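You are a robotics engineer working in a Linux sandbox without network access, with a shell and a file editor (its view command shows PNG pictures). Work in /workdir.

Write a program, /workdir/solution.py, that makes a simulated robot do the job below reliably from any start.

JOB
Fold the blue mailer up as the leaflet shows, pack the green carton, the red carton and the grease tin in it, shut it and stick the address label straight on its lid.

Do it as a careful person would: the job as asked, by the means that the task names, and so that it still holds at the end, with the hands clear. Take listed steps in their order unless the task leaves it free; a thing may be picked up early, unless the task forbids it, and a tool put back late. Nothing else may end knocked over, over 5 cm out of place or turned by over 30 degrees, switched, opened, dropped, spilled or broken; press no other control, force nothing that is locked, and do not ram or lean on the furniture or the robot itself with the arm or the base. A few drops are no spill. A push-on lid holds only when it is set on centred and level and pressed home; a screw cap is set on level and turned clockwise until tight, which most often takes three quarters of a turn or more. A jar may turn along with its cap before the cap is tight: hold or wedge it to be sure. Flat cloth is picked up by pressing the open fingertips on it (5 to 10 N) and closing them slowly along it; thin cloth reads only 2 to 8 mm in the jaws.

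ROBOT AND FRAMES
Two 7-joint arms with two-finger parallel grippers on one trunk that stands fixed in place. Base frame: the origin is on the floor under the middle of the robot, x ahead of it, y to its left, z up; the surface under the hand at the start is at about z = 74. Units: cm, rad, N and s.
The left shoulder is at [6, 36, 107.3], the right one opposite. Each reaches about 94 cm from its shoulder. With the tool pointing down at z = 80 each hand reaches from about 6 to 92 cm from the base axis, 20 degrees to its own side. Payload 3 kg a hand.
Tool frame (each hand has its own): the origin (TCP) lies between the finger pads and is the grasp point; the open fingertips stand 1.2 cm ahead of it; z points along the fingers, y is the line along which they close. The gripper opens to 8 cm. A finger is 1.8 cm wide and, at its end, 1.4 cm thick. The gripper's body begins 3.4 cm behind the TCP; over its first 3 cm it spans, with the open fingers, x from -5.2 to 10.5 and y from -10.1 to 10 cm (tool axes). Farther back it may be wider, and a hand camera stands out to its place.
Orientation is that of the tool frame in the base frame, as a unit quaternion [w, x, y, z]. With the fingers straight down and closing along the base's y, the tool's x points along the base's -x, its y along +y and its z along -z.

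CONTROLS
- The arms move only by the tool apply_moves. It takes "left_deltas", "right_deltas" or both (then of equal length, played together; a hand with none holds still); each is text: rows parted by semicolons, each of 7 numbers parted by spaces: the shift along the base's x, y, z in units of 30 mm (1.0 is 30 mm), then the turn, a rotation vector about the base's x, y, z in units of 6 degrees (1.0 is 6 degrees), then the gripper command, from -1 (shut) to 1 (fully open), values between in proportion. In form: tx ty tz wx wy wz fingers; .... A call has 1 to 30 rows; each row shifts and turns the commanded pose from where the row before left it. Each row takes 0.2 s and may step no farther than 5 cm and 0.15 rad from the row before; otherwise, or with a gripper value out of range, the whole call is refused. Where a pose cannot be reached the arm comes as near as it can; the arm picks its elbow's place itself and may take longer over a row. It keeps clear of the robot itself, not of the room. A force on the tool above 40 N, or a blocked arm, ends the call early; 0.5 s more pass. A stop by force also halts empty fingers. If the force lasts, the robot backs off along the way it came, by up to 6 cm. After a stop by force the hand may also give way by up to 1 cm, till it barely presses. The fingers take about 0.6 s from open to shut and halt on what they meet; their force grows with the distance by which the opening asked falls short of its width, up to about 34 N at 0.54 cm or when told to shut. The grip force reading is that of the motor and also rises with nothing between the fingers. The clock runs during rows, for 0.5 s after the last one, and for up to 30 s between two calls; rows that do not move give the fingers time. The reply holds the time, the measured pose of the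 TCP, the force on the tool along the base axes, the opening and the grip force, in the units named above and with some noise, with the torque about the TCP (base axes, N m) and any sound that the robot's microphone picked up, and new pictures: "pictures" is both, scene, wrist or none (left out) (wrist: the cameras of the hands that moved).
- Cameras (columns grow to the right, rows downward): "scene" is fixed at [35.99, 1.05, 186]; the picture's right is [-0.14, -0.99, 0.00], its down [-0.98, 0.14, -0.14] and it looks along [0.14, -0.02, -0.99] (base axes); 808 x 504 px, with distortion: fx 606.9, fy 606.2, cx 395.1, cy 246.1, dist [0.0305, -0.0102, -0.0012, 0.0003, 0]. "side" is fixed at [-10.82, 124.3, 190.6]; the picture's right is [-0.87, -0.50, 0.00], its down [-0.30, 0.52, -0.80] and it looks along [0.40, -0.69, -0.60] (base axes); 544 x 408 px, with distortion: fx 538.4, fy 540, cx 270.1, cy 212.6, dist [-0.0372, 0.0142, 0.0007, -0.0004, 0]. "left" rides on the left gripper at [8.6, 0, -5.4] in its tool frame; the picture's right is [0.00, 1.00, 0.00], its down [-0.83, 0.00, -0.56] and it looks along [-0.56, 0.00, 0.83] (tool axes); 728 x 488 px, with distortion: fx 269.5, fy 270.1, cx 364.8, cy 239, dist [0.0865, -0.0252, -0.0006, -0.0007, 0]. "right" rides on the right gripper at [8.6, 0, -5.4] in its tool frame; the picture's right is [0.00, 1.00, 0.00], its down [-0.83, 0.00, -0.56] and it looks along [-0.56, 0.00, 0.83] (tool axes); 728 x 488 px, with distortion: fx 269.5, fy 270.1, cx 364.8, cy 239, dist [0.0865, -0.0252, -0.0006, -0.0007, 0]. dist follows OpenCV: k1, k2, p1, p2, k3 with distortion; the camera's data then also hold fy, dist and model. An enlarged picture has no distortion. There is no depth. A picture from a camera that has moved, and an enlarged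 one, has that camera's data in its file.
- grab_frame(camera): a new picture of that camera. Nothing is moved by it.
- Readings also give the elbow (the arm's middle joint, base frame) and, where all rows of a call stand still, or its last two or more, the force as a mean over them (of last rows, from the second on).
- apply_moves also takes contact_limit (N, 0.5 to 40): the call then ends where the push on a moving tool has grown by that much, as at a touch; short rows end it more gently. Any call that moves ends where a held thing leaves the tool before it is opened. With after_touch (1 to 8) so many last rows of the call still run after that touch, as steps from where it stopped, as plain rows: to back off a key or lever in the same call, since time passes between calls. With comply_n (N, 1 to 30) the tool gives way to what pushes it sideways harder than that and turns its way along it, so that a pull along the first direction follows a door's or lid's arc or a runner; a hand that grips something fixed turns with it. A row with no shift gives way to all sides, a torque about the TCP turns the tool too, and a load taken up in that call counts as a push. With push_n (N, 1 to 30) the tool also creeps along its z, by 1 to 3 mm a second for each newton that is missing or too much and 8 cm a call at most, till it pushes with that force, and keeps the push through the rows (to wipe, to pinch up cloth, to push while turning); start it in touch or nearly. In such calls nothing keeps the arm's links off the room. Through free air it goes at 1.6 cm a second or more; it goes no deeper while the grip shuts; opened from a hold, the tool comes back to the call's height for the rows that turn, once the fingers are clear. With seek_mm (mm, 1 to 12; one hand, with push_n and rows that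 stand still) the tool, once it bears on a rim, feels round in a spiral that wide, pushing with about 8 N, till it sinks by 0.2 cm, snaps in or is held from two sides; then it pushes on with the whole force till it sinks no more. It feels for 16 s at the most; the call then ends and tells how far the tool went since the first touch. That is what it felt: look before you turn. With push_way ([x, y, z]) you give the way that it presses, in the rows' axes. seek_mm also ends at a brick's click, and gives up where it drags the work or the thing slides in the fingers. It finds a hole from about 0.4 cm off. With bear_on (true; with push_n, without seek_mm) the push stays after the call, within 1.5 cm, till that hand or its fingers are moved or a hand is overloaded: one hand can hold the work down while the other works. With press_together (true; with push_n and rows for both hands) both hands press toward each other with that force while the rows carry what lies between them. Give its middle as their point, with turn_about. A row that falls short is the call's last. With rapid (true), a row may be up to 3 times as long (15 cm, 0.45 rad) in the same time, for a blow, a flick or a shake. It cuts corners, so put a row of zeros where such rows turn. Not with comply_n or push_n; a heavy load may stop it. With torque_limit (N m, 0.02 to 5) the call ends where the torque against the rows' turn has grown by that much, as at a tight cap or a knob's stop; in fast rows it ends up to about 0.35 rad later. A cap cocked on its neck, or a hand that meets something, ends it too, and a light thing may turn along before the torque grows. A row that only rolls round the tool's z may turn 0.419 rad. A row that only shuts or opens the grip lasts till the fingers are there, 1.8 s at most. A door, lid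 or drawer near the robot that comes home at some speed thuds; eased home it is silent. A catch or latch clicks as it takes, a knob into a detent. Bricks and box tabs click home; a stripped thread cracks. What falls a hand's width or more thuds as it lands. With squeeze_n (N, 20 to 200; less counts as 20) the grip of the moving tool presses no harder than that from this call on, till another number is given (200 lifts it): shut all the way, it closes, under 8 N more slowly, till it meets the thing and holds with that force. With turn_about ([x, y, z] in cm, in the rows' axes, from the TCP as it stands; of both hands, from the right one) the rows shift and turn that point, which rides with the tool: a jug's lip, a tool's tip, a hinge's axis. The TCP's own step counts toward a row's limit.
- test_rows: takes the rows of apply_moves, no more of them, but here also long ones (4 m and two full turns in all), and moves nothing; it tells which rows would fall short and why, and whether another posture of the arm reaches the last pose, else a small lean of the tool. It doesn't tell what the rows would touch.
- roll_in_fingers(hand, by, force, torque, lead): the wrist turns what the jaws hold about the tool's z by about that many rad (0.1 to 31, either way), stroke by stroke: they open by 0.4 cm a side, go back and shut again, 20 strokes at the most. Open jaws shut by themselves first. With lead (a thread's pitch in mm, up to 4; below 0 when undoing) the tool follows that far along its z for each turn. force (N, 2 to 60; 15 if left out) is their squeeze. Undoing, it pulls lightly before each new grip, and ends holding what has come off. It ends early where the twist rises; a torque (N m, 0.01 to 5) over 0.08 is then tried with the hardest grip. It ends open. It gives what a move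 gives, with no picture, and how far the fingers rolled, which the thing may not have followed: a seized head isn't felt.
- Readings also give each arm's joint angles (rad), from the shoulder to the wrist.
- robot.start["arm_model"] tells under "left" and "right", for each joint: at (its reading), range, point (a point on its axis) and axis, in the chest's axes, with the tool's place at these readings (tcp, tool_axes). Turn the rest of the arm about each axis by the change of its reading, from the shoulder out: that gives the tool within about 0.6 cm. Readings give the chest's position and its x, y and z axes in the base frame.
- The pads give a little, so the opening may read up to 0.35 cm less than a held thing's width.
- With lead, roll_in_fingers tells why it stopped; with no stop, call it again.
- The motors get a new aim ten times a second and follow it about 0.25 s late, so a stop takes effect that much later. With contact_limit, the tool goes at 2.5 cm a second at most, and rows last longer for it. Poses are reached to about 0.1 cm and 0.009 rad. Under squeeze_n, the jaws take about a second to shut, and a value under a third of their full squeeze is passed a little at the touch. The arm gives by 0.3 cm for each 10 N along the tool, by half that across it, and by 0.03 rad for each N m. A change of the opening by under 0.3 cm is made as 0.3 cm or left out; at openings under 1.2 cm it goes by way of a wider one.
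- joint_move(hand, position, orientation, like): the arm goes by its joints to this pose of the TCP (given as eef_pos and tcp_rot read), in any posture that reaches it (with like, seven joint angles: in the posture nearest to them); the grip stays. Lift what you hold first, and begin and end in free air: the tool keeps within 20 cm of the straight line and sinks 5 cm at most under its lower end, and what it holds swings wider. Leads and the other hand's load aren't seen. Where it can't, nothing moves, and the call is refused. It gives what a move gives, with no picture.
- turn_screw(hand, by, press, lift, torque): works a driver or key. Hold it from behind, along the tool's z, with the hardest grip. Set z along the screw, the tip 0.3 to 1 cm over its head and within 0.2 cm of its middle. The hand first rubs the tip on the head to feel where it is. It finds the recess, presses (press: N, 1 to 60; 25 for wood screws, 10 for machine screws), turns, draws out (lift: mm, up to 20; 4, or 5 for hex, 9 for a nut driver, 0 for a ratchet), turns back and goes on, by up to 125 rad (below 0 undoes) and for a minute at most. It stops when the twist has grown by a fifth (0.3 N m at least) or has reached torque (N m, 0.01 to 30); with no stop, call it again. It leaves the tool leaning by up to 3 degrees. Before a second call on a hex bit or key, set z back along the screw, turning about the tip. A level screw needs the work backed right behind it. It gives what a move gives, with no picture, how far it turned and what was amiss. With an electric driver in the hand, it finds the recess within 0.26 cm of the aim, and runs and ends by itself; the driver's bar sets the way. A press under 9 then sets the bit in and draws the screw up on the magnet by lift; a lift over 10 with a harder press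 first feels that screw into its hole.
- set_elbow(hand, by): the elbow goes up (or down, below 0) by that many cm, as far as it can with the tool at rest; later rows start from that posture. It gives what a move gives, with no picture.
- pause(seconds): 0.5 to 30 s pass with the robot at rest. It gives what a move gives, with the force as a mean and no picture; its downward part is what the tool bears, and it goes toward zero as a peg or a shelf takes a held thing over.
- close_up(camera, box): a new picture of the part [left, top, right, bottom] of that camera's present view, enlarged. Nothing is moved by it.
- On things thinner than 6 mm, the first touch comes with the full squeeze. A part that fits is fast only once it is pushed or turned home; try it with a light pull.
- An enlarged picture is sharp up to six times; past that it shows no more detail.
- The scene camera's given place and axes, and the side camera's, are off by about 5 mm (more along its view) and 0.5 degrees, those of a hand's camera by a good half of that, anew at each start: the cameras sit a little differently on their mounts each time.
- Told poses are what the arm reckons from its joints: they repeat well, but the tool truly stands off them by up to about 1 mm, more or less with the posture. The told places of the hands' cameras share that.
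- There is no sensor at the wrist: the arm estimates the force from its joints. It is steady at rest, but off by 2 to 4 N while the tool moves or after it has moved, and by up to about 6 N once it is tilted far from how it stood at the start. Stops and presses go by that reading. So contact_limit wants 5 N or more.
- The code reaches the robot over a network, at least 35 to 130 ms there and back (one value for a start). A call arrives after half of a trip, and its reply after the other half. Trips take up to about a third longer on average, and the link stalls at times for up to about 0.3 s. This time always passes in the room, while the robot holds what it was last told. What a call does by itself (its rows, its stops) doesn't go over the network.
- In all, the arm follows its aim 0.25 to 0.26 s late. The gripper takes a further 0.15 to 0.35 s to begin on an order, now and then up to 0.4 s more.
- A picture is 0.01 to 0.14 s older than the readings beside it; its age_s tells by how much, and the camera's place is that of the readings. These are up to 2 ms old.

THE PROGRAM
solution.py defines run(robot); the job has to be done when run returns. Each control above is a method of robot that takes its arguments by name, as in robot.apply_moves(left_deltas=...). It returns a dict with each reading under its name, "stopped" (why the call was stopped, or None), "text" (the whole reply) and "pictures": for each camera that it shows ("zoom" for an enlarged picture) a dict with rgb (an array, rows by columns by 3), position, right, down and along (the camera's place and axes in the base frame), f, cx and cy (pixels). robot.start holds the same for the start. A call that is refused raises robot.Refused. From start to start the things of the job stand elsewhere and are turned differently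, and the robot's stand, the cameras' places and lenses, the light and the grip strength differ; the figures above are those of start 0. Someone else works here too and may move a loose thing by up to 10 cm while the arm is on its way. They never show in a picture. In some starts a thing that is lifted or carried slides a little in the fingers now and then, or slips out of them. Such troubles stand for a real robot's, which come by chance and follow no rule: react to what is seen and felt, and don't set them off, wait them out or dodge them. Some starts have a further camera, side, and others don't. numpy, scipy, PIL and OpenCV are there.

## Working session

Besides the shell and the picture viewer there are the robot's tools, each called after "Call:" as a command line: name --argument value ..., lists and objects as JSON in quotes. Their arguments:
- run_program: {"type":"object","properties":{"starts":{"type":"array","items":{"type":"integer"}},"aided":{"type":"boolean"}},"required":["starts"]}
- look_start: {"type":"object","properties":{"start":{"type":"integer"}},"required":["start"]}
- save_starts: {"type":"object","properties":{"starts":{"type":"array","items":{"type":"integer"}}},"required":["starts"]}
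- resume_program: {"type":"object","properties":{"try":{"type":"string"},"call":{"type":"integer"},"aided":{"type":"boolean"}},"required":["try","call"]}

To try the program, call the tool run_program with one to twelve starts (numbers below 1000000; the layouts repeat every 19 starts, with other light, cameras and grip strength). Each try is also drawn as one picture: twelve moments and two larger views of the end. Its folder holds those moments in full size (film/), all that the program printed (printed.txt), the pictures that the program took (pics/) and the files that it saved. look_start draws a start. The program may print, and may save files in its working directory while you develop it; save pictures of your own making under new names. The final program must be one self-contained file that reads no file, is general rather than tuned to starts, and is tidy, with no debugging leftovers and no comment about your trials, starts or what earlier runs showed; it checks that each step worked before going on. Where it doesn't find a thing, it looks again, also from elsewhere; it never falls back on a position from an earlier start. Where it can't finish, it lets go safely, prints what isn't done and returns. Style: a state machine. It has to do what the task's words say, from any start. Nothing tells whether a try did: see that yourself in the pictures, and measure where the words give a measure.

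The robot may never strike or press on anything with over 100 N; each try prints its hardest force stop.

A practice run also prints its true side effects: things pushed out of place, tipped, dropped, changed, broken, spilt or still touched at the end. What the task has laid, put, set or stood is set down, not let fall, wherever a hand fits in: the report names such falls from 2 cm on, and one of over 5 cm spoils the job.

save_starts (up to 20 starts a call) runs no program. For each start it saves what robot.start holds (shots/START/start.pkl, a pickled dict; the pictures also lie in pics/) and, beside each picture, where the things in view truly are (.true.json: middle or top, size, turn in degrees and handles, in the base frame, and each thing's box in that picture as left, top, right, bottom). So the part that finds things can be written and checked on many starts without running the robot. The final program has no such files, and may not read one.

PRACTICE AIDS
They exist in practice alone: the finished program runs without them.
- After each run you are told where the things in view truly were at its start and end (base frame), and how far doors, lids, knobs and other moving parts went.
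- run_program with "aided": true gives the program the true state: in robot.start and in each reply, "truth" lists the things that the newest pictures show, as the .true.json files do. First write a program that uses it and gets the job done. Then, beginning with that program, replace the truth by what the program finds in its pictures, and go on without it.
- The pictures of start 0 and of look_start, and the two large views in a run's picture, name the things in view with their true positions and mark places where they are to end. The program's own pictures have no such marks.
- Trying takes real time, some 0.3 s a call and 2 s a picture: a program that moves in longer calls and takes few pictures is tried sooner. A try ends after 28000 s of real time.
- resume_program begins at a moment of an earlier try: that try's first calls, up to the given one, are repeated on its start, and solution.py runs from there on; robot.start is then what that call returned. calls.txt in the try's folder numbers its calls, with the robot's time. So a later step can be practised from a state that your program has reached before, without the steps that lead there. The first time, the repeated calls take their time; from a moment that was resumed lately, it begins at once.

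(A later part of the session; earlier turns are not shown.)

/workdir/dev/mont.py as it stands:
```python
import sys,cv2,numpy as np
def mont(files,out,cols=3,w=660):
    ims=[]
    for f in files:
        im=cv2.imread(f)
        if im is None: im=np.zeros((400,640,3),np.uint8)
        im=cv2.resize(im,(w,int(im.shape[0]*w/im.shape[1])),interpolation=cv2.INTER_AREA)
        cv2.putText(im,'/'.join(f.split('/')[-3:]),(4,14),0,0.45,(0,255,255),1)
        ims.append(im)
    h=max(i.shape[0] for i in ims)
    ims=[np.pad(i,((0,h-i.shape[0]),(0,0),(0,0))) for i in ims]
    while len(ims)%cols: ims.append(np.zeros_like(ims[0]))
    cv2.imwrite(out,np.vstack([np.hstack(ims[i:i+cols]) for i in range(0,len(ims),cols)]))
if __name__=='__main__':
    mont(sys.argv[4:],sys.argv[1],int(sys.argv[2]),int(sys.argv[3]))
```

```bash
cd /workdir; cat dev/f/60_job.py
```

```text
# ---------------------------------------------------------------- the job

LABEL_U = 2.0           # where the leaflet shows the label on the lid
SWING = (((7, 118, 4), (12, 118, 9), (18, 118, 15), (26, 118, 23)),      # lid, tuck flap, the hand's tilt
         ((35, 117, 28), (43, 116, 24), (50, 115, 19), (58, 114, 14)),
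         ((63, 113, 10), (68, 111, 6), (72, 109, 3)))
SLOTS = {'green carton': (2.9, 0.65), 'red carton': (-2.9, 0.65), 'grease tin': (0.0, -0.3)}


class Job:
    """The state machine. Each state does one step, checks it and returns the name of the next state."""

    def __init__(self, robot):
        self.arms = Arms(robot)
        self.eyes = Eyes(self.arms)
        self.mailer = self.bench = None
        self.folds = dict.fromkeys(PANELS, 0.0)
        self.to_pack = list(SLOTS)
        self.side = -1

    # -------- helpers

    def go(self, frame, work=None, aid=None, **options):
        paths = {}
        for hand, path in ((frame.work, work), (frame.aid, aid)):
            if path is not None:
                paths[hand] = [frame.place(pose) for pose in ([path] if isinstance(path, Pose) else path)]
        self.arms.move(paths, **options)

    def look(self, *free):
        """Measures the mailer's place and the named folds anew."""
        self.mailer, self.folds = self.eyes.find_mailer(self.mailer, self.folds, free)

    def stand_back(self, *free):
        self.arms.park()
        self.look(*free)

    def approach(self, side, work=None, aid=None):
        """Brings the hands to their hovers, makes sure that the mailer is still there, and gives its frame."""
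        before = self.mailer
        self.go(before.facing(side), work, aid, **FAST)
        self.look()
        if self.mailer.offset_from(before) > 1.0:
            raise Trouble('the mailer has been moved')
        return self.mailer.facing(side)

    def take_front_wall(self, side, u, lean, height=5.5):
        grip = wall_grip(self.folds['front'], u, lean, height)
        frame = self.approach(side, aid=self.round_the_lid(grip) + [grip.shifted(0, -1, 9, jaws=4)])
        self.go(frame, aid=[grip.shifted(0, -0.4, 3, jaws=4), grip.shifted(0, -0.4, jaws=4, rows=3),
                            grip.using(4), grip.using(0, 5)])
        return frame, grip

    def leave_front_wall(self, frame, grip, work=None):
        self.go(frame, aid=grip.using(3.5))
        clear = grip.shifted(*(-3 * grip.R[:, 2]), jaws=3.5, rows=3)
        self.go(frame, work, [clear.shifted(0, -0.5), grip.shifted(-2, -2, 9, jaws=3.5)]
                + self.round_the_lid(grip))

    def round_the_lid(self, grip):
        return [grip.shifted(-10, -5, 15, jaws=4)] if self.folds['back'] > 60 else []

    def carry(self, frame, grip, goal, lift):
        """Takes the mailer by its front wall to the goal, its back edge trailing on the table."""
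        self.go(frame, aid=grip.shifted(dz=lift, rows=4), holding=True)
        self.go(goal, aid=grip.shifted(dz=lift), step=2, turn=3.4, holding=True)
        self.mailer = goal
        self.set_down(goal, grip)

    def set_down(self, frame, grip):
        """Lowers the mailer to the table, and takes a new grip if its wall has slid in the jaws."""
        self.arms.touch_down(frame.aid, frame.place(grip))
        if frame.take(self.arms.aim[frame.aid]).p[2] > grip.p[2] + 0.15:
            loose = frame.take(self.arms.aim[frame.aid]).using(1.6, 4)
            self.go(frame, aid=[loose, grip.using(1.6, 3), grip.using(0, 5)])
        else:
            self.go(frame, aid=grip)

    def bring_to(self, goal, u, lean, lift):
        frame, grip = self.take_front_wall(goal.side, u, lean)
        self.carry(frame, grip, goal, lift)
        self.leave_front_wall(goal, grip)
        self.stand_back('front', 'back')

    # -------- states

    def survey(self):
        self.mailer, self.bench = self.eyes.survey()
        return 'overhang'

    def overhang(self):
        """Pushes the blank by its side flaps till the front wall stands out over the table's edge."""
        frame = self.mailer.facing(self.near_side())
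        need = frame.to_base((6.5, -HALF_DEPTH - WALL, 0))[0] - self.bench.edge + 3.2
        if need < 0.8:
            return 'front_wall'
        touches = [tips_at((16.6, 7.95, 0.17), tool(0, -18), 0), tips_at((-16.6, 7.95, 0), tool(180), 0)]
        frame = self.approach(1, *[touch.shifted(dz=10) for touch in touches])
        du, dv = self.bench.push_for(frame, need)
        self.go(frame, *[ease_down(touch, 0.15) for touch in touches])
        ways = []
        for hand, touch in zip((frame.work, frame.aid), touches):
            level = frame.from_base(self.arms.pose(hand).p)[2] + 0.07
            start = touch.shifted(0, 0, level - touch.p[2], rows=2)
            end = start.shifted(du, dv - 0.7)
            ways.append([start, start.shifted(dv=-0.7), end.using(0, int(need / 0.35) + 3),
                         end.shifted(0, 0.6, 0.3), end.shifted(0, 0.6, 10)])
        self.go(frame, *ways)
        self.mailer = Frame(*frame.to_base((du, dv, 0))[:2], frame.yaw)
        self.stand_back()
        return 'overhang'

    def near_side(self):
        return 1 if self.mailer.yaw < -90 else -1

    def front_wall(self):
        hover, down, up = hold_down(-2.5, 1.9, 90, 22)
        fold, back = front_wall_path(self.folds['front'])
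        frame = self.approach(self.near_side(), tips_at((6.5, -15.5, 9), tool(-90, 12), 0), hover)
        self.go(frame, aid=down)
        self.go(frame, fold)
        self.arms.wait(15)
        self.go(frame, back)
        self.go(frame, [tips_at((15, -3.5, 10), tool(-80), 0), tips_at((21, 1, 17), tool(-45), 0)], up)
        self.folds['front'] = 87.0
        self.stand_back('front')
        return 'square_up' if self.folds['front'] > 80 else 'front_wall'

    def square_up(self):
        """Sets the blank square, where the back wall can be worked on."""
        goal = self.bench.place_for('back wall', self.near_side())
        if self.mailer.offset_from(goal) < 2.0:
            return 'back_wall'
        self.bring_to(goal, -3, 0, 3.5)
        return 'square_up'

    def back_wall(self):
        """Starts the back crease by swinging the floor up, then folds the wall over by the lid."""
        frame, grip = self.take_front_wall(1, -6.5, 20)
        other = frame.facing(-1)
        hover, down, up = hold_down(-7.5, 9.3, 90, 22, 8, jaws=0)
        self.go(other, aid=hover, **FAST)
        self.go(other, aid=down)
        self.go(frame, aid=floor_raised(grip, (5, 12, 20, 30, 40, 50, 60, 70, 77, 83)), holding=True)
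        self.arms.wait(10)
        self.go(frame, aid=floor_raised(grip, (72, 60, 50, 44)))
        self.go(other, aid=up + [tips_at((-20, 18, 25), tool(180), 0)])
        self.go(frame, aid=floor_raised(grip, (35, 25, 15, 5, 0)))
        self.folds['back'] = 45.0
        self.go(frame, [tips_at((9, 26, 24), tool(0, 18), 0), behind_tuck(36, 5, gap=1), behind_tuck(42, 5, 3)])
        self.leave_front_wall(frame, grip)
        hover, down, up = hold_down(-20.5, 0, 180, 10, depth=0.6)
        self.go(frame, aid=[hover] + down)
        self.go(frame, [behind_tuck(angle, np.interp(angle, (42, 90), (5, 3.6)))
                        for angle in (50, 60, 70, 85, 95, 105, 115, 125, 132, 137)])
        self.arms.wait(15)
        self.go(frame, [behind_tuck(angle) for angle in (125, 110, 95, 80, 70, 62)]
                + [tips_at((7, 17, 28), tool(0, 18), 0)])
        self.go(frame, tips_at((24, 10, 28), tool(0), 0), up)
        self.folds['back'] = 74.0
        self.stand_back('front', 'back', 'lid')
        return 'side_wall'

    def side_wall(self):
        """Folds the ears of one end in, and rolls its side wall over them till the tabs click home."""
        end, first = END[self.side], self.side < 0
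        goal = self.bench.place_for(end + ' wall', self.side)
        frame, grip = self.take_front_wall(self.side, -5.5, 15 if first else 21)
        self.carry(frame, grip, goal, 1.5)
        self.look('back')
        frame = self.mailer.facing(self.side)
        grip = frame.take(goal.place(grip))
        self.fold_ears(frame, self.folds['back'] if first else 90.0)
        self.raise_side(frame, grip, first)
        clicks = self.arms.clicks
        self.lock_side(frame)
        if first:
            self.go(frame, aid=tips_at((-20, 8, 21), tool(180), 0))
        else:
            self.leave_front_wall(frame, grip)
        self.folds.update({'front': 89.5, 'back': 89.5, end + ' outer': 89.6, end + ' top': 92.5,
                           end + ' inner': 87.0, end + ' front ear': 89.5, end + ' back ear': 89.5})
        self.stand_back('lid')
        if self.arms.clicks == clicks:
            raise Trouble('the side wall did not click home')
        self.side = -self.side
        return 'side_wall' if first else 'centre'

    def fold_ears(self, frame, back):
        end = END[frame.side]
        start = on_back_ear(0, back, 3, gap=1.2)
        self.go(frame, [start.shifted(7, 0, 12, rows=1), start.shifted(4, 0, 2, rows=1), start])
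        self.go(frame, [on_back_ear(ear, back) for ear in (0, 20, 35, 50, 65, 90, 110, 125, 140, 146)])
        self.arms.wait(5)
        last = on_back_ear(72, back)
        self.go(frame, [on_back_ear(110, back), on_back_ear(90, back), last, last.shifted(1, -4, 8, R=tool(-90))])
        self.folds[end + ' back ear'] = 85.0
        start = on_front_ear(-12, 3, gap=0.8)
        self.go(frame, [start.shifted(dz=7, rows=1), start]
                + [on_front_ear(ear) for ear in (-12, 0, 20, 40, 60, 80, 100, 120, 140)])
        self.arms.wait(5)
        last = on_front_ear(65)
        self.go(frame, [on_front_ear(110), on_front_ear(85), last, last.shifted(1, 0, 12)])
        self.folds[end + ' front ear'] = 82.0
        self.look('back', end + ' back ear', end + ' front ear')

    def raise_side(self, frame, grip, first):
        """Lifts the mailer so that a finger gets under the side flap, which it then folds up and over."""
        def lifted(share, rows=2):
            up = max(share, 0)
            tilt = rot_x(12 * up * first) @ rot_y(-4 * up)
            return grip.turned(tilt, grip.p).shifted(dz=(7 if first else 4.6) * share, rows=rows)

        self.go(frame, under_side(28).shifted(dz=12), [lifted(0.3, 3), lifted(1, 5)])
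        self.go(frame, [under_side(26), under_side(23.5, 5)])
        self.go(frame, [under_side(u, 3) for u in (23.3, 22.9, 22.4, 22.0)],
                [lifted(share) for share in (0.6, 0.3, 0.1, -0.02)])
        self.go(frame, [on_inner_wall(*leg) for leg in (
            (32, 14, 28, 4.8), (42, 14, 25, 4.8), (52, 14, 25, 4.8), (65, 14, 25, 4.8), (78, 14, 20, 4.7),
            (90, 15, 15, 4.5))])
        self.go(frame, on_inner_wall(90, 20, 15, 4.5, 5.4, 5))
        self.go(frame, [on_inner_wall(90, roll_in, 15, 4.7, 5.4) for roll_in in (35, 50, 65, 80)])
        if first:
            self.leave_front_wall(frame, grip)
            start = behind_far_wing(self.folds['back'] - 8, 2, gap=2)
            self.go(frame, aid=[start.shifted(-7, -12, 6), start.shifted(-7, 0, 2), start]
                    + [behind_far_wing(back) for back in (70, 80, 88, 90)])

    def lock_side(self, frame):
        """Sinks the jaws astride the wall, shuts them on it and rocks them till both tabs are home."""
        self.go(frame, [astride_side(10.6, 6.2, 15, 5.4), astride_side(10.4, 4.5, 12, 5.4),
                        astride_side(10.3, 3.1, 0, 5.4, rows=4)])
        self.go(frame, [astride_side(10.1, 3.2, 0, jaws) for jaws in (4.6, 3.8, 3.0, 2.2)])
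        self.go(frame, astride_side(10, 3.2, 0, 0, 1.6))
        for roll in (3, 5, 7, 9):
            self.go(frame, astride_side(10, 3.2, roll, 0, 1.0))
            if self.arms.opening(frame.work) < 1.0:
                break
        self.go(frame, [astride_side(10, 3.2, -roll, 0, (0.92 + 2.2 * sin(roll)) / cos(roll))
                        for roll in (0, 5, 10, 15)])
        self.go(frame, astride_side(10, 3.2, -15, 3.2, 1.5))
        self.go(frame, [tips_at((9.5, 0, 4.5), tool(-90), 4.5, 3), tips_at((10, -1, 9.3), tool(-90), 4.5),
                        tips_at((17, -3, 11), tool(-90), 4.5), tips_at((23, -6, 20), tool(-70), 4.5)])

    def centre(self):
        goal = self.bench.place_for('packing', 1)
        if self.mailer.offset_from(goal) < 2.5:
            return 'pack'
        self.bring_to(goal, -5.5, 15, 1.5)
        return 'centre'

    def pack(self):
        """Lays the cartons side by side on the floor and the tin on them."""
        name = self.to_pack[0]
        off_centre, depth = (0.0, 0.95) if name == 'grease tin' else (0.95, 0.85)
        self.pick(name, off_centre, depth)
        frame = self.mailer.facing(-1)
        u, v = SLOTS[name]
        low = tips_at((-u, v - off_centre, 2.6), tool(-90), 4.3)
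        self.go(frame, [low.shifted(20 + u, -9, 9), low.shifted(0, -4, 9), low.shifted(dz=7.4)], holding=True)
        self.look()
        frame = self.mailer.facing(-1)
        self.go(frame, [low.shifted(dz=7.4), low.shifted(dz=1), low.using(4.3, 4)], holding=True)
        self.go(frame, low.using(5.6, 4))
        self.go(frame, [low.shifted(dz=3, jaws=5.6, rows=3), low.shifted(dz=6.4, jaws=5.6),
                        low.shifted(0, -6, 11, jaws=5.6), low.shifted(20 + u, -9, 14, jaws=5.6)])
        self.stand_back()
        self.to_pack.pop(0)
        return 'pack' if self.to_pack else 'wing'

    def pick(self, name, off_centre, depth):
        def grasp(thing):
            R = rot_z(wrap(thing.yaw, -110, 180)) @ DOWN
            return tips_at(thing.top - rise(depth) + R[:, 0] * off_centre, R, 6.2)

        pose = grasp(self.eyes.find_good(name, self.mailer, self.folds))
        for height in (14, 6):
            self.arms.move({'left': [pose.shifted(dz=height)]}, **FAST)
            pose = grasp(self.eyes.find_good(name, self.mailer, self.folds))
        self.arms.move({'left': [pose.shifted(dz=6), pose.shifted(dz=2), pose.using(6.2, 4), pose.using(4.3, 5)]})
        self.arms.move({'left': [pose.shifted(dz=2, jaws=4.3, rows=3), pose.shifted(dz=9, jaws=4.3)]}, holding=True)
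        if self.arms.opening('left') < 4.55:
            raise Trouble(f'the {name} is not in the jaws')

    def anchor(self, side):
        """The aid hand holds the mailer by its front wall, coming and going in front of the wings."""
        grip = wall_grip(89.5, -5, 0, 5.7)
        way = [grip.shifted(*shift, jaws=3.4) for shift in ((-12, -7, 14), (0, -5, 6), (0, -0.5, 3.5))]
        frame = self.approach(side, aid=way[:2])
        self.go(frame, aid=[way[2], grip.shifted(dv=-0.5, jaws=3.4, rows=4), grip.using(3.4, 2), grip.using(0, 5)])
        return frame, [grip.using(3.4, 4)] + [grip.shifted(*shift, jaws=3.4) for shift in (
            (0, -0.8, 0), (0, -0.8, 3.5), (0, -7, 5), (-12, -7, 14))]

    def wing(self):
        """Folds a wing of the lid so far that it springs back to just inside the side wall."""
        side = 1 if self.folds['right wing'] < 90 else -1
        name = END[side] + ' wing'
        frame, leave = self.anchor(side)
        now = self.folds[name] - 8 * (self.folds[name] > 20)
        start = on_wing(now, 3, gap=1)
        self.go(frame, [start.shifted(7, 0, 8, rows=1), start.shifted(4, 0, 2, rows=1), start], step=4)
        self.go(frame, [on_wing(angle) for angle in (0, 10, 20, 30, 45, 60, 75, 90, 105, 120, 140, 150, 160)
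                        if angle >= now - 5])
        self.arms.wait(8)
        last = on_wing(80)
        self.go(frame, [on_wing(135), on_wing(110), last, last.shifted(4, -2, 8, R=tool(-90))])
        self.go(frame, aid=leave)
        self.folds[name] = 93.0
        self.stand_back('lid', name)
        return 'wing' if min(self.folds['left wing'], self.folds['right wing']) < 90 else 'crease_tuck'

    def crease_tuck(self):
        """Starts the tuck flap's crease in the jaws, so that the flap leans forward."""
        frame, leave = self.anchor(-1)
        self.go(frame, [tips_at((16, 3, 29), tool(-30), 4), tuck_pinch(0, 4, 1, off=5), tuck_pinch(0, 4, 3),
                        tuck_pinch(0, 0, 5)])
        self.go(frame, [tuck_pinch(angle) for angle in (8, 16, 24, 32, 40, 50)])
        self.arms.wait(3)
        self.go(frame, [tuck_pinch(40), tuck_pinch(28), tuck_pinch(25, 4, 4), tuck_pinch(25, 4, 2, off=4)])
        self.go(frame, aid=leave)
        self.folds['tuck'] = 25.0
        self.stand_back('lid', 'tuck')
        return 'shut'

    def shut(self):
        """Folds the tuck flap down against the lid and, holding both so, swings the lid shut."""
        lid, tuck = self.folds['lid'], self.folds['tuck']
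        astride = lid < 62
        if lid < 18:
            self.fold_tuck(tuck)
        elif astride:
            self.take_ridge(lid, tuck)
        else:
            self.approach(-1, on_lid(lid, 6.5).shifted(dz=6))
        for legs in SWING:
            legs = [leg for leg in legs if leg[0] > self.folds['lid'] + 2]
            if legs and astride:
                self.look()
                self.go(self.mailer.facing(-1), [astride_ridge(*leg) for leg in legs])
                self.folds.update(lid=legs[-1][0] - 6.0, tuck=legs[-1][1] + 4.0)
        self.look()
        frame, start = self.mailer.facing(-1), self.folds['lid'] + 7
        self.go(frame, [on_lid(start, 5.5), on_lid(start + 1, 6.5)])
        self.folds.update(lid=start - 6, tuck=178 - start)
        self.look()
        frame = self.mailer.facing(-1)
        self.go(frame, [on_lid(lid, 6.5) for lid in (80, 85, 91, 97) if lid > start])
        self.arms.wait(12)
        self.go(frame, [on_lid(91, 6.5), on_lid(84, 6.5), on_lid(84, 6.5).shifted(dz=8)])
        self.folds.update(lid=91.0, tuck=88.5)
        self.stand_back('lid', 'tuck')
        return 'take_label' if self.folds['lid'] > 88 else 'shut'

    def fold_tuck(self, tuck):
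        """One finger bears the tuck flap down while the other backs the upright lid."""
        frame = self.approach(-1, [on_tuck_edge(25, 1, above=9).shifted(du=10), on_tuck_edge(25, 1, above=5)])
        self.go(frame, [on_tuck_edge(25, 2, above=1), on_tuck_edge(25, 3, above=0.2)]
                + [on_tuck_edge(tuck) for tuck in (30, 38, 46, 58, 70, 82)])
        self.go(frame, [astride_ridge(4, tuck, 0, slack) for tuck, slack in ((100, 0.8), (110, 0.5), (118, 0.1))])
        self.folds.update(lid=3.0, tuck=118.0)

    def take_ridge(self, lid, tuck):
        """Gets astride the tuck crease of a lid that has sprung half open."""
        tilt = 10.0
        first = astride_ridge(lid, tuck, tilt, 0.4, 0.7)
        frame = self.approach(-1, first.shifted(dz=7, jaws=8))
        self.go(frame, [first.shifted(dz=2, jaws=8), first]
                + [astride_ridge(lid + 3, tuck + (116 - tuck) * share, tilt, 0, 0.7 + 0.3 * share)
                   for share in (0.2, 0.4, 0.6, 0.8, 1)])
        self.folds['tuck'] = 116.0

    def press_lid(self):
        touch = tips_at((-LABEL_U, -4.1, RIM), tool(-90), 8)
        frame = self.approach(-1, touch.shifted(dz=9))
        self.go(frame, [touch.shifted(dz=4), touch.shifted(dz=0.4, rows=6), touch.shifted(dz=-1.0, rows=5)])
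        self.arms.wait(5)
        self.go(frame, [touch.shifted(dz=0.4, rows=4), touch.shifted(dz=9)])
        self.folds.update(lid=91.0, tuck=88.5)
        self.stand_back('lid')

    def take_label(self):
        """Pinches the label by the end that stands out from its feeder, and peels it off."""
        feeder = self.eyes.find_label()
        self.go(feeder, [tips_at((0, 4, 17), tool(0, -35), 3), tips_at((0, 2, 16), rot_x(32) @ tool(0, -35), 3),
                         label_pinch(0, -4.6, 11, 58, 3, 1), label_pinch(0, -4.8, 8, 58, 3, 2),
                         label_pinch(0, -4.5, 6.5, 58, 3, 2)], **FAST)
        feeder = self.eyes.find_label()
        self.go(feeder, [label_pinch(0, v, z, 58, jaws, rows) for v, z, jaws, rows in (
            (-4.5, 6.5, 3, 1), (-3.4, 6.5, 3, 4), (-3.2, 7.3, 2.2, 4), (-2.7, 8.1, 1.6, 4), (-2.2, 8.8, 1.3, 4))])
        self.go(feeder, label_pinch(0, -2.2, 8.8, 58, 0, 5))
        self.go(feeder, [label_pinch(0, -1.4, 11, 58, 0, 6), label_pinch(0, 2, 16, 58, 0, 8)], holding=True)
        return 'stick_label'

    def stick_label(self):
        """Lays the label's free end on the lid, pins it there, lets go of the other end and dabs it down."""
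        def pinch(v, z, jaws=0.0, rows=3):
            return label_pinch(LABEL_U, v, z, 35, jaws, rows)

        pin = tips_at((LABEL_U, 2.3, RIM), tool(90, 30), 2.4, corner=(0.85, 0, TIP))
        frame = self.approach(1, [label_pinch(LABEL_U, -3, 18, 58, 0, 1), pinch(-3, 15, rows=1)])
        self.eyes.find_held_label(frame)
        self.go(frame, [pinch(-1.45, 12.5), pinch(-1.45, 11.2, rows=5)],
                [tips_at((-12, 8, 22), tool(135), 2.4), pin.shifted(0, 3.2, 7)])
        self.go(frame, [pinch(-2.1, 10, rows=4), pinch(-2.4, 9.1, rows=4), pinch(-2.55, 8.4, rows=4)])
        self.go(frame, aid=[pin.shifted(dz=1, rows=3), pin.shifted(dz=0.2, rows=3), pin.shifted(dz=-0.35, rows=6)])
        self.go(frame, pinch(-2.55, 8.4, 1.5, 5))
        self.go(frame, [pinch(v, z, 1.5) for v, z in ((-3.05, 8.4), (-3.75, 8.4), (-4.75, 8.4), (-6.5, 8.6))])
        self.go(frame, [pinch(-9, 14, 1.5), tips_at((16, -6, 22), tool(0), 1.5)],
                [pin.shifted(dz=1, rows=3), pin.shifted(dz=7)])
        self.stand_back()
        dabs = [tips_at((-LABEL_U, v, RIM), tool(-90), 2.2) for v in (3, 0, -3)]
        frame = self.approach(-1, dabs[0].shifted(dz=7))
        self.go(frame, [dab.shifted(dz=dz, rows=rows) for dab in dabs
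                        for dz, rows in ((2, 2), (0.35, 3), (-0.25, 4), (0.35, 3), (2, 2))])
        self.press_lid()
        return 'done'


def run(robot):
    job = Job(robot)
    state, visits = 'survey', Counter()
    while state != 'done':
        visits[state] += 1
        state = getattr(job, state)()
```

```bash
cd /workdir; cat dev/f/90_dev.py dev/f/91_truth.py; cat dev/mk.sh dev/lg.sh dev/last.sh dev/looks.py
```

```text
# ================= dev only
import sys, json, time, traceback
np.set_printoptions(precision=2, suppress=True, linewidth=200)
LOG = open('log.txt', 'w')
REC = open('looks.jsonl', 'w')
def log(*a):
    print(*a, file=LOG); LOG.flush()
def where():
    f = sys._getframe(); n = []
    while f:
        if f.f_code.co_name in Job.__dict__ and f.f_code.co_name not in ('go',): n.append('%s:%d' % (f.f_code.co_name, f.f_lineno))
        f = f.f_back
    return '<'.join(n)
TR = {}; ALL = {}; NC = [0]; PICS = []
def absorb(r):
    for t in r.get('truth') or []: TR[t['name']] = t; ALL[t['name']] = t
_call = Arms.call
def call(self, control, **k):
    try: r = _call(self, control, **k)
    except Trouble as e:
        log('REFUSED', e); NC[0] += 1; raise
    NC[0] += 1
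    if control in ('grab_frame', 'close_up'):
        absorb(r); PICS.append((NC[0], k['camera'], control == 'close_up')); return r
    hs = [h for h in HANDS if h + '_deltas' in k or k.get('hand') == h]
    ex = [l for l in r['text'].split('\n') if not l.startswith(('left_', 'right_', 'chest', 'clock', 'stopped', 'stops so far')) and 'joints allow' not in l and l.strip()]
    log('#%d t=%.0f %s' % (NC[0], r['clock'], where().split('<')[0] if control == 'apply_moves' else control),
        *['| %s e%.2f F%d,%d,%d o%.2f el%d,%d' % (h[0], np.linalg.norm(vec(*r[h + '_eef_pos']) - self.aim[h].p), *np.round(r[h + '_force']), r[h + '_opening'], *r[h + '_elbow'][:2]) for h in hs],
        (r['stopped'] or '')[:95], *[e[-110:] for e in ex])
    return r
Arms.call = call
_str = Arms.straighten
def straighten(self, hand):
    j = vec(*self.now[hand + '_joint angles']); _str(self, hand); log('   straighten', hand, j, vec(*self.now[hand + '_joint angles']))
Arms.straighten = straighten
NAMES = {'front': 'front wall', 'back': 'back wall', 'lid': 'lid', 'tuck': 'tuck flap'}
for e in END.values():
    NAMES.update({e + ' outer': e + ' outer wall', e + ' top': e + ' wall top', e + ' inner': e + ' inner wall', e + ' front ear': e + ' front ear', e + ' back ear': e + ' back ear', e + ' wing': e + ' lid wing'})
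SHORT = {n: ''.join(w[0].upper() if w in ('left', 'right', 'front', 'back') else w[0] if w != 'ear' else '' for w in n.split()) if n not in ('lid', 'tuck') else n for n in NAMES}
PIV = {'front': (0, -5.66), 'back': (0, 5.66), 'lid': (0, 12.59), 'tuck': (0, 23.53)}
for sg, e in END.items():
    PIV.update({e + ' outer': (9.83 * sg, 0), e + ' top': (16.73 * sg, 0), e + ' inner': (17.41 * sg, 0), e + ' front ear': (9.48 * sg, -9.19), e + ' back ear': (9.48 * sg, 9.19), e + ' wing': (8.7 * sg, 17.9)})
def true_state(folds):
    got = {n: TR['blue mailer ' + m]['now'] for n, m in NAMES.items() if 'blue mailer ' + m in TR}
    full = dict(folds, **got); P = []; Q = []; W = []
    m = TR.get('blue mailer')
    if m: P.append((0, 0)); Q.append(m['centre'][:2]); W.append(1)
    for n in got:
        chain = []; p = PANELS[n].parent
        while p != 'floor': chain.append(p); p = PANELS[p].parent
        w = 1 if all(c in got for c in chain) else .15
        if n in ('tuck', 'left wing', 'right wing') and w < 1: continue
        P.append(on_panel(n, full, *PIV[n], .15)[:2]); Q.append(TR['blue mailer ' + NAMES[n]]['pivot'][:2]); W.append(w)
    if not P: return None, got
    P, Q, W = np.array(P, float), np.array(Q, float), np.array(W)[:, None]
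    pm, qm = (P * W).sum(0) / W.sum(), (Q * W).sum(0) / W.sum(); a, c = (P - pm) * W, Q - qm
    s_, c_ = (a[:, 0] * c[:, 1] - a[:, 1] * c[:, 0]).sum(), (a * c).sum()
    if m: s_ += 30 * sin(m['yaw']); c_ += 30 * cos(m['yaw'])
    if 'lid' in got: ax = TR['blue mailer lid']['axis']; s_ += 60 * ax[1]; c_ += 60 * ax[0]
    yaw = np.degrees(np.arctan2(s_, c_)); o = qm - rot_z(yaw)[:2, :2] @ pm
    return Frame(o[0], o[1], yaw), got
def fr(F): return F and [round(float(v), 2) for v in (F.x, F.y, F.yaw)]
def record(kind, **k):
    REC.write(json.dumps(dict(kind=kind, where=where(), pics=list(PICS), truth=TR, **k)) + '\n'); REC.flush()
def fresh(): TR.clear(); PICS.clear()
def show(got): return ' '.join('%s=%.0f' % (SHORT[n], v) for n, v in got.items() if abs(v) > .9)
EDGES={0:28.5,1:25.5,2:38,3:24,4:29.5,5:29,6:43.5,7:34,8:40,9:29,10:40,11:25.5,12:39.5,13:39.5,14:34.5,15:39,16:34,17:34.5,18:40}
CENTRES=[(46.0,2.7),(43.3,-1),(50.7,-6.4),(35.5,7.5),(41.6,-3.1),(46.9,9.5),(56.3,16.5),(51,11.7),(56.4,8.1),(46,3.1),(56.6,-2.1),(38,4.2),(55.1,-4.8),(52.3,-2),(51.8,-2.1),(58.1,-3),(47.3,5.5),(46.3,6.4),(51.8,-6.1)]
def tframe(n): t = ALL[n]; return Frame(*t['centre'][:2], t['yaw'])
class TrueEyes(Eyes):
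    def survey(self):
        absorb(self.arms.now); flat = dict.fromkeys(PANELS, 0.0); PICS.extend((0, c, False) for c in ('scene',) + HANDS)
        self.arms.park(); self.view('scene'); M, _ = true_state(flat); self.views_of(M, flat)
        self.arms.move({h: [Pose(vec(M.x + 14, M.y + 20 * s, 100), tool(0), None)] for h, s in zip(HANDS, (1, -1))}, **FAST)
        for h in HANDS: self.view(h)
        self.arms.park()
        lay = int(np.argmin([np.hypot(M.x - x, M.y - y) for x, y in CENTRES])); L = tframe('address label')
        record('survey', true=fr(M), layout=lay); log('layout', lay, fr(M))
        if 'order board' in ALL: B = tframe('order board')
        else: B = tframe('red carton')
        return M, Bench(EDGES[lay], Block(B, 6, 12.5), Block(Frame(*L.to_base((0, 4.3, 0))[:2], L.yaw), 6, 5.9))
    def find_mailer(self, frame, folds, free):
        fresh(); self.views_of(frame, folds); M, got = true_state(folds)
        record('mailer', prior=fr(frame), folds=folds, free=free, true=fr(M), got=got)
        log('      LOOK', where(), fr(M), 'd=%.2f' % (M.offset_from(frame) if M else -1), show(got))
        return M or frame, dict(folds, **{n: got[n] for n in free if n in got})
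    def find_good(self, name, frame, folds):
        fresh(); t = ALL[name]; self.close_view(vec(*t['centre']), 16); self.view('left'); t = ALL[name]
        record('good', name=name); log('      GOOD', name, t['centre'], t['yaw'], t['tilt'])
        return Thing(vec(*t['centre']) + rise(.8), 0 if name == 'grease tin' else t['yaw'])
    def find_label(self):
        fresh(); self.close_view(vec(*ALL['address label']['centre']), 10); self.view('right'); record('label')
        return tframe('address label')
    def find_held_label(self, frame):
        fresh(); self.close_view(frame.to_base((2, 2, 16)), 10); self.view('left'); self.view('right'); record('held')
        t = TR.get('address label'); log('      HELD', t and (frame.from_base(t['centre']), t['yaw'], t['tilt']))
def dev_run(robot, job, state):
    visits = Counter()
    try:
        while state != 'done' and state != STOP:
            visits[state] += 1; log('== %s' % state)
            if visits[state] > 4: raise Trouble('loop')
            state = getattr(job, state)()
        fresh(); job.eyes.views_of(job.mailer, job.folds); M, got = true_state(job.folds); t = TR.get('address label'); record('end')
        log('END', fr(M), show(got), t and (M.from_base(t['centre']), wrap(t['yaw'] - M.yaw), t['tilt']))
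    except Exception as e:
        log('FAILED', state, repr(e), traceback.format_exc()[-400:] if not isinstance(e, Trouble) else '')
        fresh(); job.eyes.views_of(job.mailer, job.folds); M, got = true_state(job.folds); log('      AT', fr(M), show(got))
        print('FAILED', state, str(e)[:80])
STOP = None
def run(robot):
    job = Job(robot); job.eyes = TrueEyes(job.arms); dev_run(robot, job, 'survey')
def resumed(robot, M, folds={}, edge=None, like=None):
    st = dict(robot.start); r = robot.grab_frame(camera='scene'); absorb(r); st['pictures'] = r['pictures']
    class R:
        start = st
        def __getattr__(s, k): return getattr(robot, k)
    job = Job(R()); job.eyes = TrueEyes(job.arms); job.mailer = Frame(*M); job.folds.update(folds)
    for h in HANDS:
        if st[h + '_grip_force'] > 12: job.arms.aim[h] = job.arms.aim[h]._replace(jaws=0)
    if edge:
        job.bench = Bench(edge, Block(tframe('order board'), 6, 12.5), Block(tframe('label feeder'), 6, 5.9))
    return job
def peek(job, cam, tag=''):
    fresh(); job.eyes.view(cam); M, got = true_state(job.folds); log('      >>', tag, fr(M), ' '.join('%s=%.1f' % (SHORT[n], v) for n, v in got.items() if abs(v) > .9))
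BOXED = {'front': 89.5, 'back': 89.5}
for e in END.values(): BOXED.update({e + ' outer': 89.6, e + ' top': 92.5, e + ' inner': 87.0, e + ' front ear': 89.5, e + ' back ear': 89.5})
#!/bin/bash
cd /workdir/dev/f; cat [0-6]*.py "$@" > /workdir/solution.py; python3 -m py_compile /workdir/solution.py
#!/bin/bash
# condensed log: looks, states, unusual moves
grep -v '^#[0-9]* t=[0-9.]* [a-z_:0-9]* \(| [lr] e0\.[0-2][0-9] F-\?[0-5],-\?[0-5],-\?[0-5] o[0-9.]* el[-0-9,]* \)*$' ${1:-$(dev/last.sh)}/log.txt | cut -c1-${2:-190}
#!/bin/bash
ls -d /workdir/runs/* | tail -1
import json,glob,os,re,cv2,numpy as np
def looks(run):
    calls=[l.split() for l in open(run+'/calls.txt')]
    n=[int(c[0]) for c in calls if c[3] in('grab_frame','close_up')]
    files=sorted(f for f in glob.glob(run+'/pics/*.png') if not os.path.basename(f).startswith('000'))
    F=dict(zip(n,files)); out=[]
    for l in open(run+'/looks.jsonl'):
        d=json.loads(l); d['files']=[(F[k] if k else run+'/pics/000_%s.png'%c,c) for k,c,z in d['pics'] if k==0 or k in F]; out.append(d)
    return out
def picture(f):
    p=json.load(open(f[:-4]+'.json')); p['rgb']=cv2.imread(f)[:,:,::-1].copy(); return p
if __name__=='__main__':
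    import sys
    for i,d in enumerate(looks(sys.argv[1])):
        if len(sys.argv)<3 or re.search(sys.argv[2],d['where']): print(i,d['kind'],re.sub(r'look:\d+<','',d['where']),*[os.path.basename(f) for f,c in d['files']])
```

```bash
cd /workdir; for s in 20 23 34 26 30 31; do echo "=== $s"; tail -14 runs/095_start$s/log.txt | cut -c1-230; done
```

```text
=== 20
      GOOD grease tin [33.7, 29.2, 75.6] -87.0 0
#222 t=447 pick:901 | l e0.10 F0,0,2 o6.18 el11,41 
      GOOD grease tin [33.7, 29.2, 75.6] -87.0 0
#225 t=448 pick:903 | l e4.67 F2,2,1 o6.18 el13,38  roached as far as the arm can: row 2 (row 2: the arm would meet the robot's body; short by 0.6 cm and 0.0 rad)
#226 t=449 pick:903 | l e4.67 F3,2,1 o6.18 el13,38  d as far as the arm can: row 1 (row 1: joint 4 at its end (1 is at the shoulder); short by 2.7 cm and 0.0 rad)
#227 t=450 pick:903 | l e4.67 F3,2,1 o6.18 el13,38  roached as far as the arm can: row 1 (row 1: the arm would meet the robot's body; short by 1.6 cm and 0.0 rad)
#228 t=451 pick:903 | l e4.67 F3,2,1 o6.18 el13,38  roached as far as the arm can: row 1 (row 1: the arm would meet the robot's body; short by 1.6 cm and 0.0 rad)
#229 t=452 pick:903 | l e4.67 F3,3,1 o6.18 el13,38  roached as far as the arm can: row 1 (row 1: the arm would meet the robot's body; short by 1.6 cm and 0.0 rad)
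#230 t=452 pick:903 | l e4.67 F3,2,1 o6.18 el13,38  roached as far as the arm can: row 1 (row 1: the arm would meet the robot's body; short by 1.6 cm and 0.0 rad)
#231 t=453 pick:903 | l e4.67 F3,2,1 o6.18 el13,38  roached as far as the arm can: row 1 (row 1: the arm would meet the robot's body; short by 1.6 cm and 0.0 rad)
#232 t=454 pick:903 | l e4.67 F3,2,0 o6.18 el13,38  roached as far as the arm can: row 1 (row 1: the arm would meet the robot's body; short by 1.6 cm and 0.0 rad)
#233 t=455 pick:903 | l e4.67 F3,2,0 o6.18 el13,38  roached as far as the arm can: row 1 (row 1: the arm would meet the robot's body; short by 1.6 cm and 0.0 rad)
FAILED pack Trouble('a hand does not get to its aim') 
      AT [53.52, -0.03, -89.44] F=90 Lo=90 Lt=84 Li=96 LF=90 LB=90
=== 23
#217 t=442 pack:887 | l e0.06 F1,1,1 o5.57 el27,22 
#218 t=445 pack:888 | l e0.05 F0,-1,-1 o5.57 el12,33 
#219 t=448 stand_back:658 | l e0.05 F0,0,-1 o5.57 el12,37 | r e0.04 F-1,0,0 o4.54 el12,-37 
      LOOK look:655<stand_back:659<pack:890 [57.47, -0.13, -90.35] d=0.04 tuck=1 Ro=90 Rt=93 Rw=1 Lt=93
== pack
      GOOD grease tin [64.2, 32.0, 75.6] 96.0 0
#225 t=452 pick:901 | l e0.07 F0,1,0 o6.17 el23,30 
      GOOD grease tin [64.2, 32.0, 75.6] 96.0 0
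#228 t=453 pick:901 | l e0.06 F-1,-1,0 o6.17 el27,29 
      GOOD grease tin [64.2, 32.0, 75.6] 96.0 0
#231 t=457 pick:903 | l e0.08 F1,1,0 o4.94 el30,28 
#232 t=459 pick:904 | l e0.05 F-2,1,1 o4.27 el25,29 stopped in row 6 (left hand): the held thing left the tool; the commanded pose is now the measu
FAILED pack Trouble('stopped in row 6 (left hand): the held thing left the tool; the commanded pose is now the measured one') 
      AT [57.49, -0.15, -90.05] Lo=90 Lt=93 Li=87 LF=90 LB=90
=== 34
#211 t=434 pack:887 | l e0.20 F0,1,0 o5.62 el26,19 
#212 t=437 pack:888 | l e0.14 F-1,2,0 o5.62 el13,33 
#213 t=440 stand_back:658 | l e0.18 F0,-1,0 o5.62 el12,38 | r e0.08 F1,-2,2 o4.48 el12,-36 
      LOOK look:655<stand_back:659<pack:890 [58.0, -1.17, -90.02] d=0.05 tuck=1 Ro=90 Rt=93 RB=90 Rw=1 Lt=89
== pack
      GOOD grease tin [56.4, 42.1, 75.6] 177.0 0
#219 t=444 pick:901 | l e0.17 F0,0,0 o6.22 el19,33 
      GOOD grease tin [56.4, 42.1, 75.6] 177.0 0
#222 t=445 pick:901 | l e0.21 F0,1,1 o6.22 el24,30 
      GOOD grease tin [56.4, 42.1, 75.6] 177.0 0
#225 t=449 pick:903 | l e0.24 F1,0,4 o4.89 el28,30 
#226 t=451 pick:904 | l e0.23 F0,0,1 o3.92 el22,31 stopped in row 6 (left hand): the held thing left the tool; the commanded pose is now the measu
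FAILED pack Trouble('stopped in row 6 (left hand): the held thing left the tool; the commanded pose is now the measured one') 
      AT [58.0, -1.18, -90.0] Rw=1 Lo=90 Lt=89 Li=90 LF=90 LB=90
=== 26
#284 t=585 approach:664 | r e0.30 F0,-1,-1 o3.38 el18,-24 
      LOOK look:655<approach:665<anchor:912<wing:921 [57.72, -0.04, -90.55] d=0.05 F=91 Ro=90 Rt=85 Ri=94 RF=90 RB=90 Rw=93 Lt=85 LF=90
#288 t=589 anchor:913 | r e0.46 F0,-2,4 o0.29 el22,-20 
#289 t=594 wing:924 | l e0.08 F0,2,1 o7.99 el21,30 
#290 t=596 wing:925 | l e0.88 F-1,1,0 o7.99 el21,26  oached as far as the arm can: row 11 (row 11: the arm would meet the other arm; short by 0.4 cm and 0.017 rad)
#291 t=597 wing:925 | l e0.88 F0,1,0 o7.99 el21,26  proached as far as the arm can: row 1 (row 1: the arm would meet the other arm; short by 0.9 cm and 0.035 rad)
#292 t=606 pause 
#293 t=608 wing:929 | l e0.10 F-1,0,0 o7.99 el16,32 
#294 t=613 wing:930 | r e0.22 F-1,-2,0 o3.38 el11,-34 
#295 t=617 stand_back:658 | l e0.04 F0,0,0 o7.99 el12,37 | r e0.16 F-1,-3,0 o3.38 el14,-37 
      LOOK look:655<stand_back:659<wing:932 [57.58, -0.03, -90.78] d=0.18 Rt=85 Rw=93 Lo=90 Lt=85 Lw=89
== wing
FAILED wing Trouble('loop') 
      AT [57.58, -0.03, -90.78] Rt=85 Rw=93 Lo=90 Lt=85 Lw=89
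=== 30
#70 t=182 stand_back:658 | l e0.07 F0,2,0 o8.00 el12,36 | r e0.04 F3,2,0 o0.00 el12,-38 
      LOOK look:655<stand_back:659<back_wall:784 [44.18, 0.9, -90.61] d=0.37 tuck=2 Rw=1 LB=-1
== side_wall
#74 t=186 approach:664 | r e0.08 F3,1,-2 o4.00 el11,-29 
      LOOK look:655<approach:665<take_front_wall:672<side_wall:791 [44.17, 0.9, -90.65] d=0.01 F=87 B=78 lid=1 tuck=2 RF=-13 RB=-1 Rw=1 LF=-13
#78 t=191 take_front_wall:673 | r e0.05 F3,0,4 o0.29 el17,-22 
#79 t=192 carry:688 | r e0.09 F3,1,-2 o0.29 el16,-23 
#80 t=194 carry:689 | r e0.07 F1,0,-2 o0.29 el21,-22 
#81 t=197 set_down:695 | r e0.07 F2,1,-1 o0.29 el22,-22 
#82 t=197 set_down:700 | r e0.08 F2,1,-2 o0.29 el22,-22 
      LOOK look:655<side_wall:793 [57.49, -0.89, -90.04] d=0.11 F=87 B=74 RF=-13 RB=-1 Rw=1 LF=-13
#86 t=202 fold_ears:815 | l e5.13 F-1,2,0 o8.00 el34,37 stopped in row 16 (left hand): the force on the tool passed its limit at 40 N (the readings are
FAILED side_wall Trouble('stopped in row 16 (left hand): the force on the tool passed its limit at 40 N (the readings are from after the stop); the commanded pose is now the measured one') 
      AT [57.47, -0.89, -89.97] F=87 B=72 RF=-13 RB=-1 LB=-1
=== 31
#28 t=67 front_wall:746 | r e0.06 F0,0,0 o0.00 el13,-30 
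#29 t=70 front_wall:747 | l e0.06 F0,0,-2 o7.98 el26,22 | r e0.04 F1,0,-1 o0.00 el11,-36 
#30 t=73 stand_back:658 | l e0.04 F0,-1,1 o7.98 el12,37 | r e0.07 F0,-1,0 o0.00 el11,-39 
      LOOK look:655<stand_back:659<front_wall:749 [49.72, -6.72, -94.39] d=0.27 RF=-12
== square_up
== back_wall
#34 t=76 approach:664 | l e0.05 F0,-1,2 o3.98 el16,27 
      LOOK look:655<approach:665<take_front_wall:672<back_wall:762 [49.73, -6.72, -94.47] d=0.03 F=87 RF=-12 LF=-12
#38 t=80 take_front_wall:673 | l e0.03 F-1,0,2 o0.29 el23,24 
#39 t=82 back_wall:765 | r e0.03 F0,-2,-1 o0.00 el24,-22 
#40 t=88 back_wall:766 | r e0.53 F-2,-1,12 o0.00 el28,-19 
#41 t=94 back_wall:767 | l e0.03 F0,1,1 o0.00 el34,24 stopped in row 20 (left hand): the held thing left the tool; the commanded pose is now the meas
FAILED back_wall Trouble('stopped in row 20 (left hand): the held thing left the tool; the commanded pose is now the measured one') 
      AT [50.92, -6.57, -96.2] F=84 B=26 Ro=1 RF=-12 RB=1 LF=-12
```

```bash
cd /workdir; ls runs/095_start30 runs/095_start30/film runs/095_start23/film; ls runs/095_start30/pics | tail -8; cat runs/095_start30/printed.txt | tail; tail -5 runs/095_start31/calls.txt | cut -c1-200; ls runs/095_start23/pics | tail -12
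```

```text
runs/095_start23/film:
00_0s.png
01_16s.png
02_59s.png
03_80s.png
04_102s.png
05_140s.png
06_183s.png
07_232s.png
08_273s.png
09_322s.png
10_403s.png
11_459s.png

runs/095_start30:
calls.txt
film
film.png
log.txt
looks.jsonl
pics
printed.txt
solution.py

runs/095_start30/film:
00_0s.png
01_10s.png
02_24s.png
03_41s.png
04_66s.png
05_79s.png
06_94s.png
07_111s.png
08_133s.png
09_149s.png
10_182s.png
11_202s.png
105_right.json
105_right.png
107_zoom.json
107_zoom.png
108_left.json
108_left.png
109_right.json
109_right.png
FAILED side_wall stopped in row 16 (left hand): the force on the tool passed its limit at 40 N (t
40 88.5 s apply_moves
41 93.7 s apply_moves
42 93.7 s close_up
43 93.8 s grab_frame
44 93.9 s grab_frame
262_left.json
262_left.png
264_zoom.json
264_zoom.png
265_left.json
265_left.png
268_zoom.json
268_zoom.png
269_left.json
269_left.png
270_right.json
270_right.png
```

```bash
cd /workdir; python3 dev/mont.py v/m1.png 3 620 runs/095_start30/pics/107_zoom.png runs/095_start30/pics/108_left.png runs/095_start30/pics/109_right.png runs/095_start30/film/11_202s.png runs/095_start23/pics/265_left.png runs/095_start23/pics/269_left.png
```

```text
(no output)
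```

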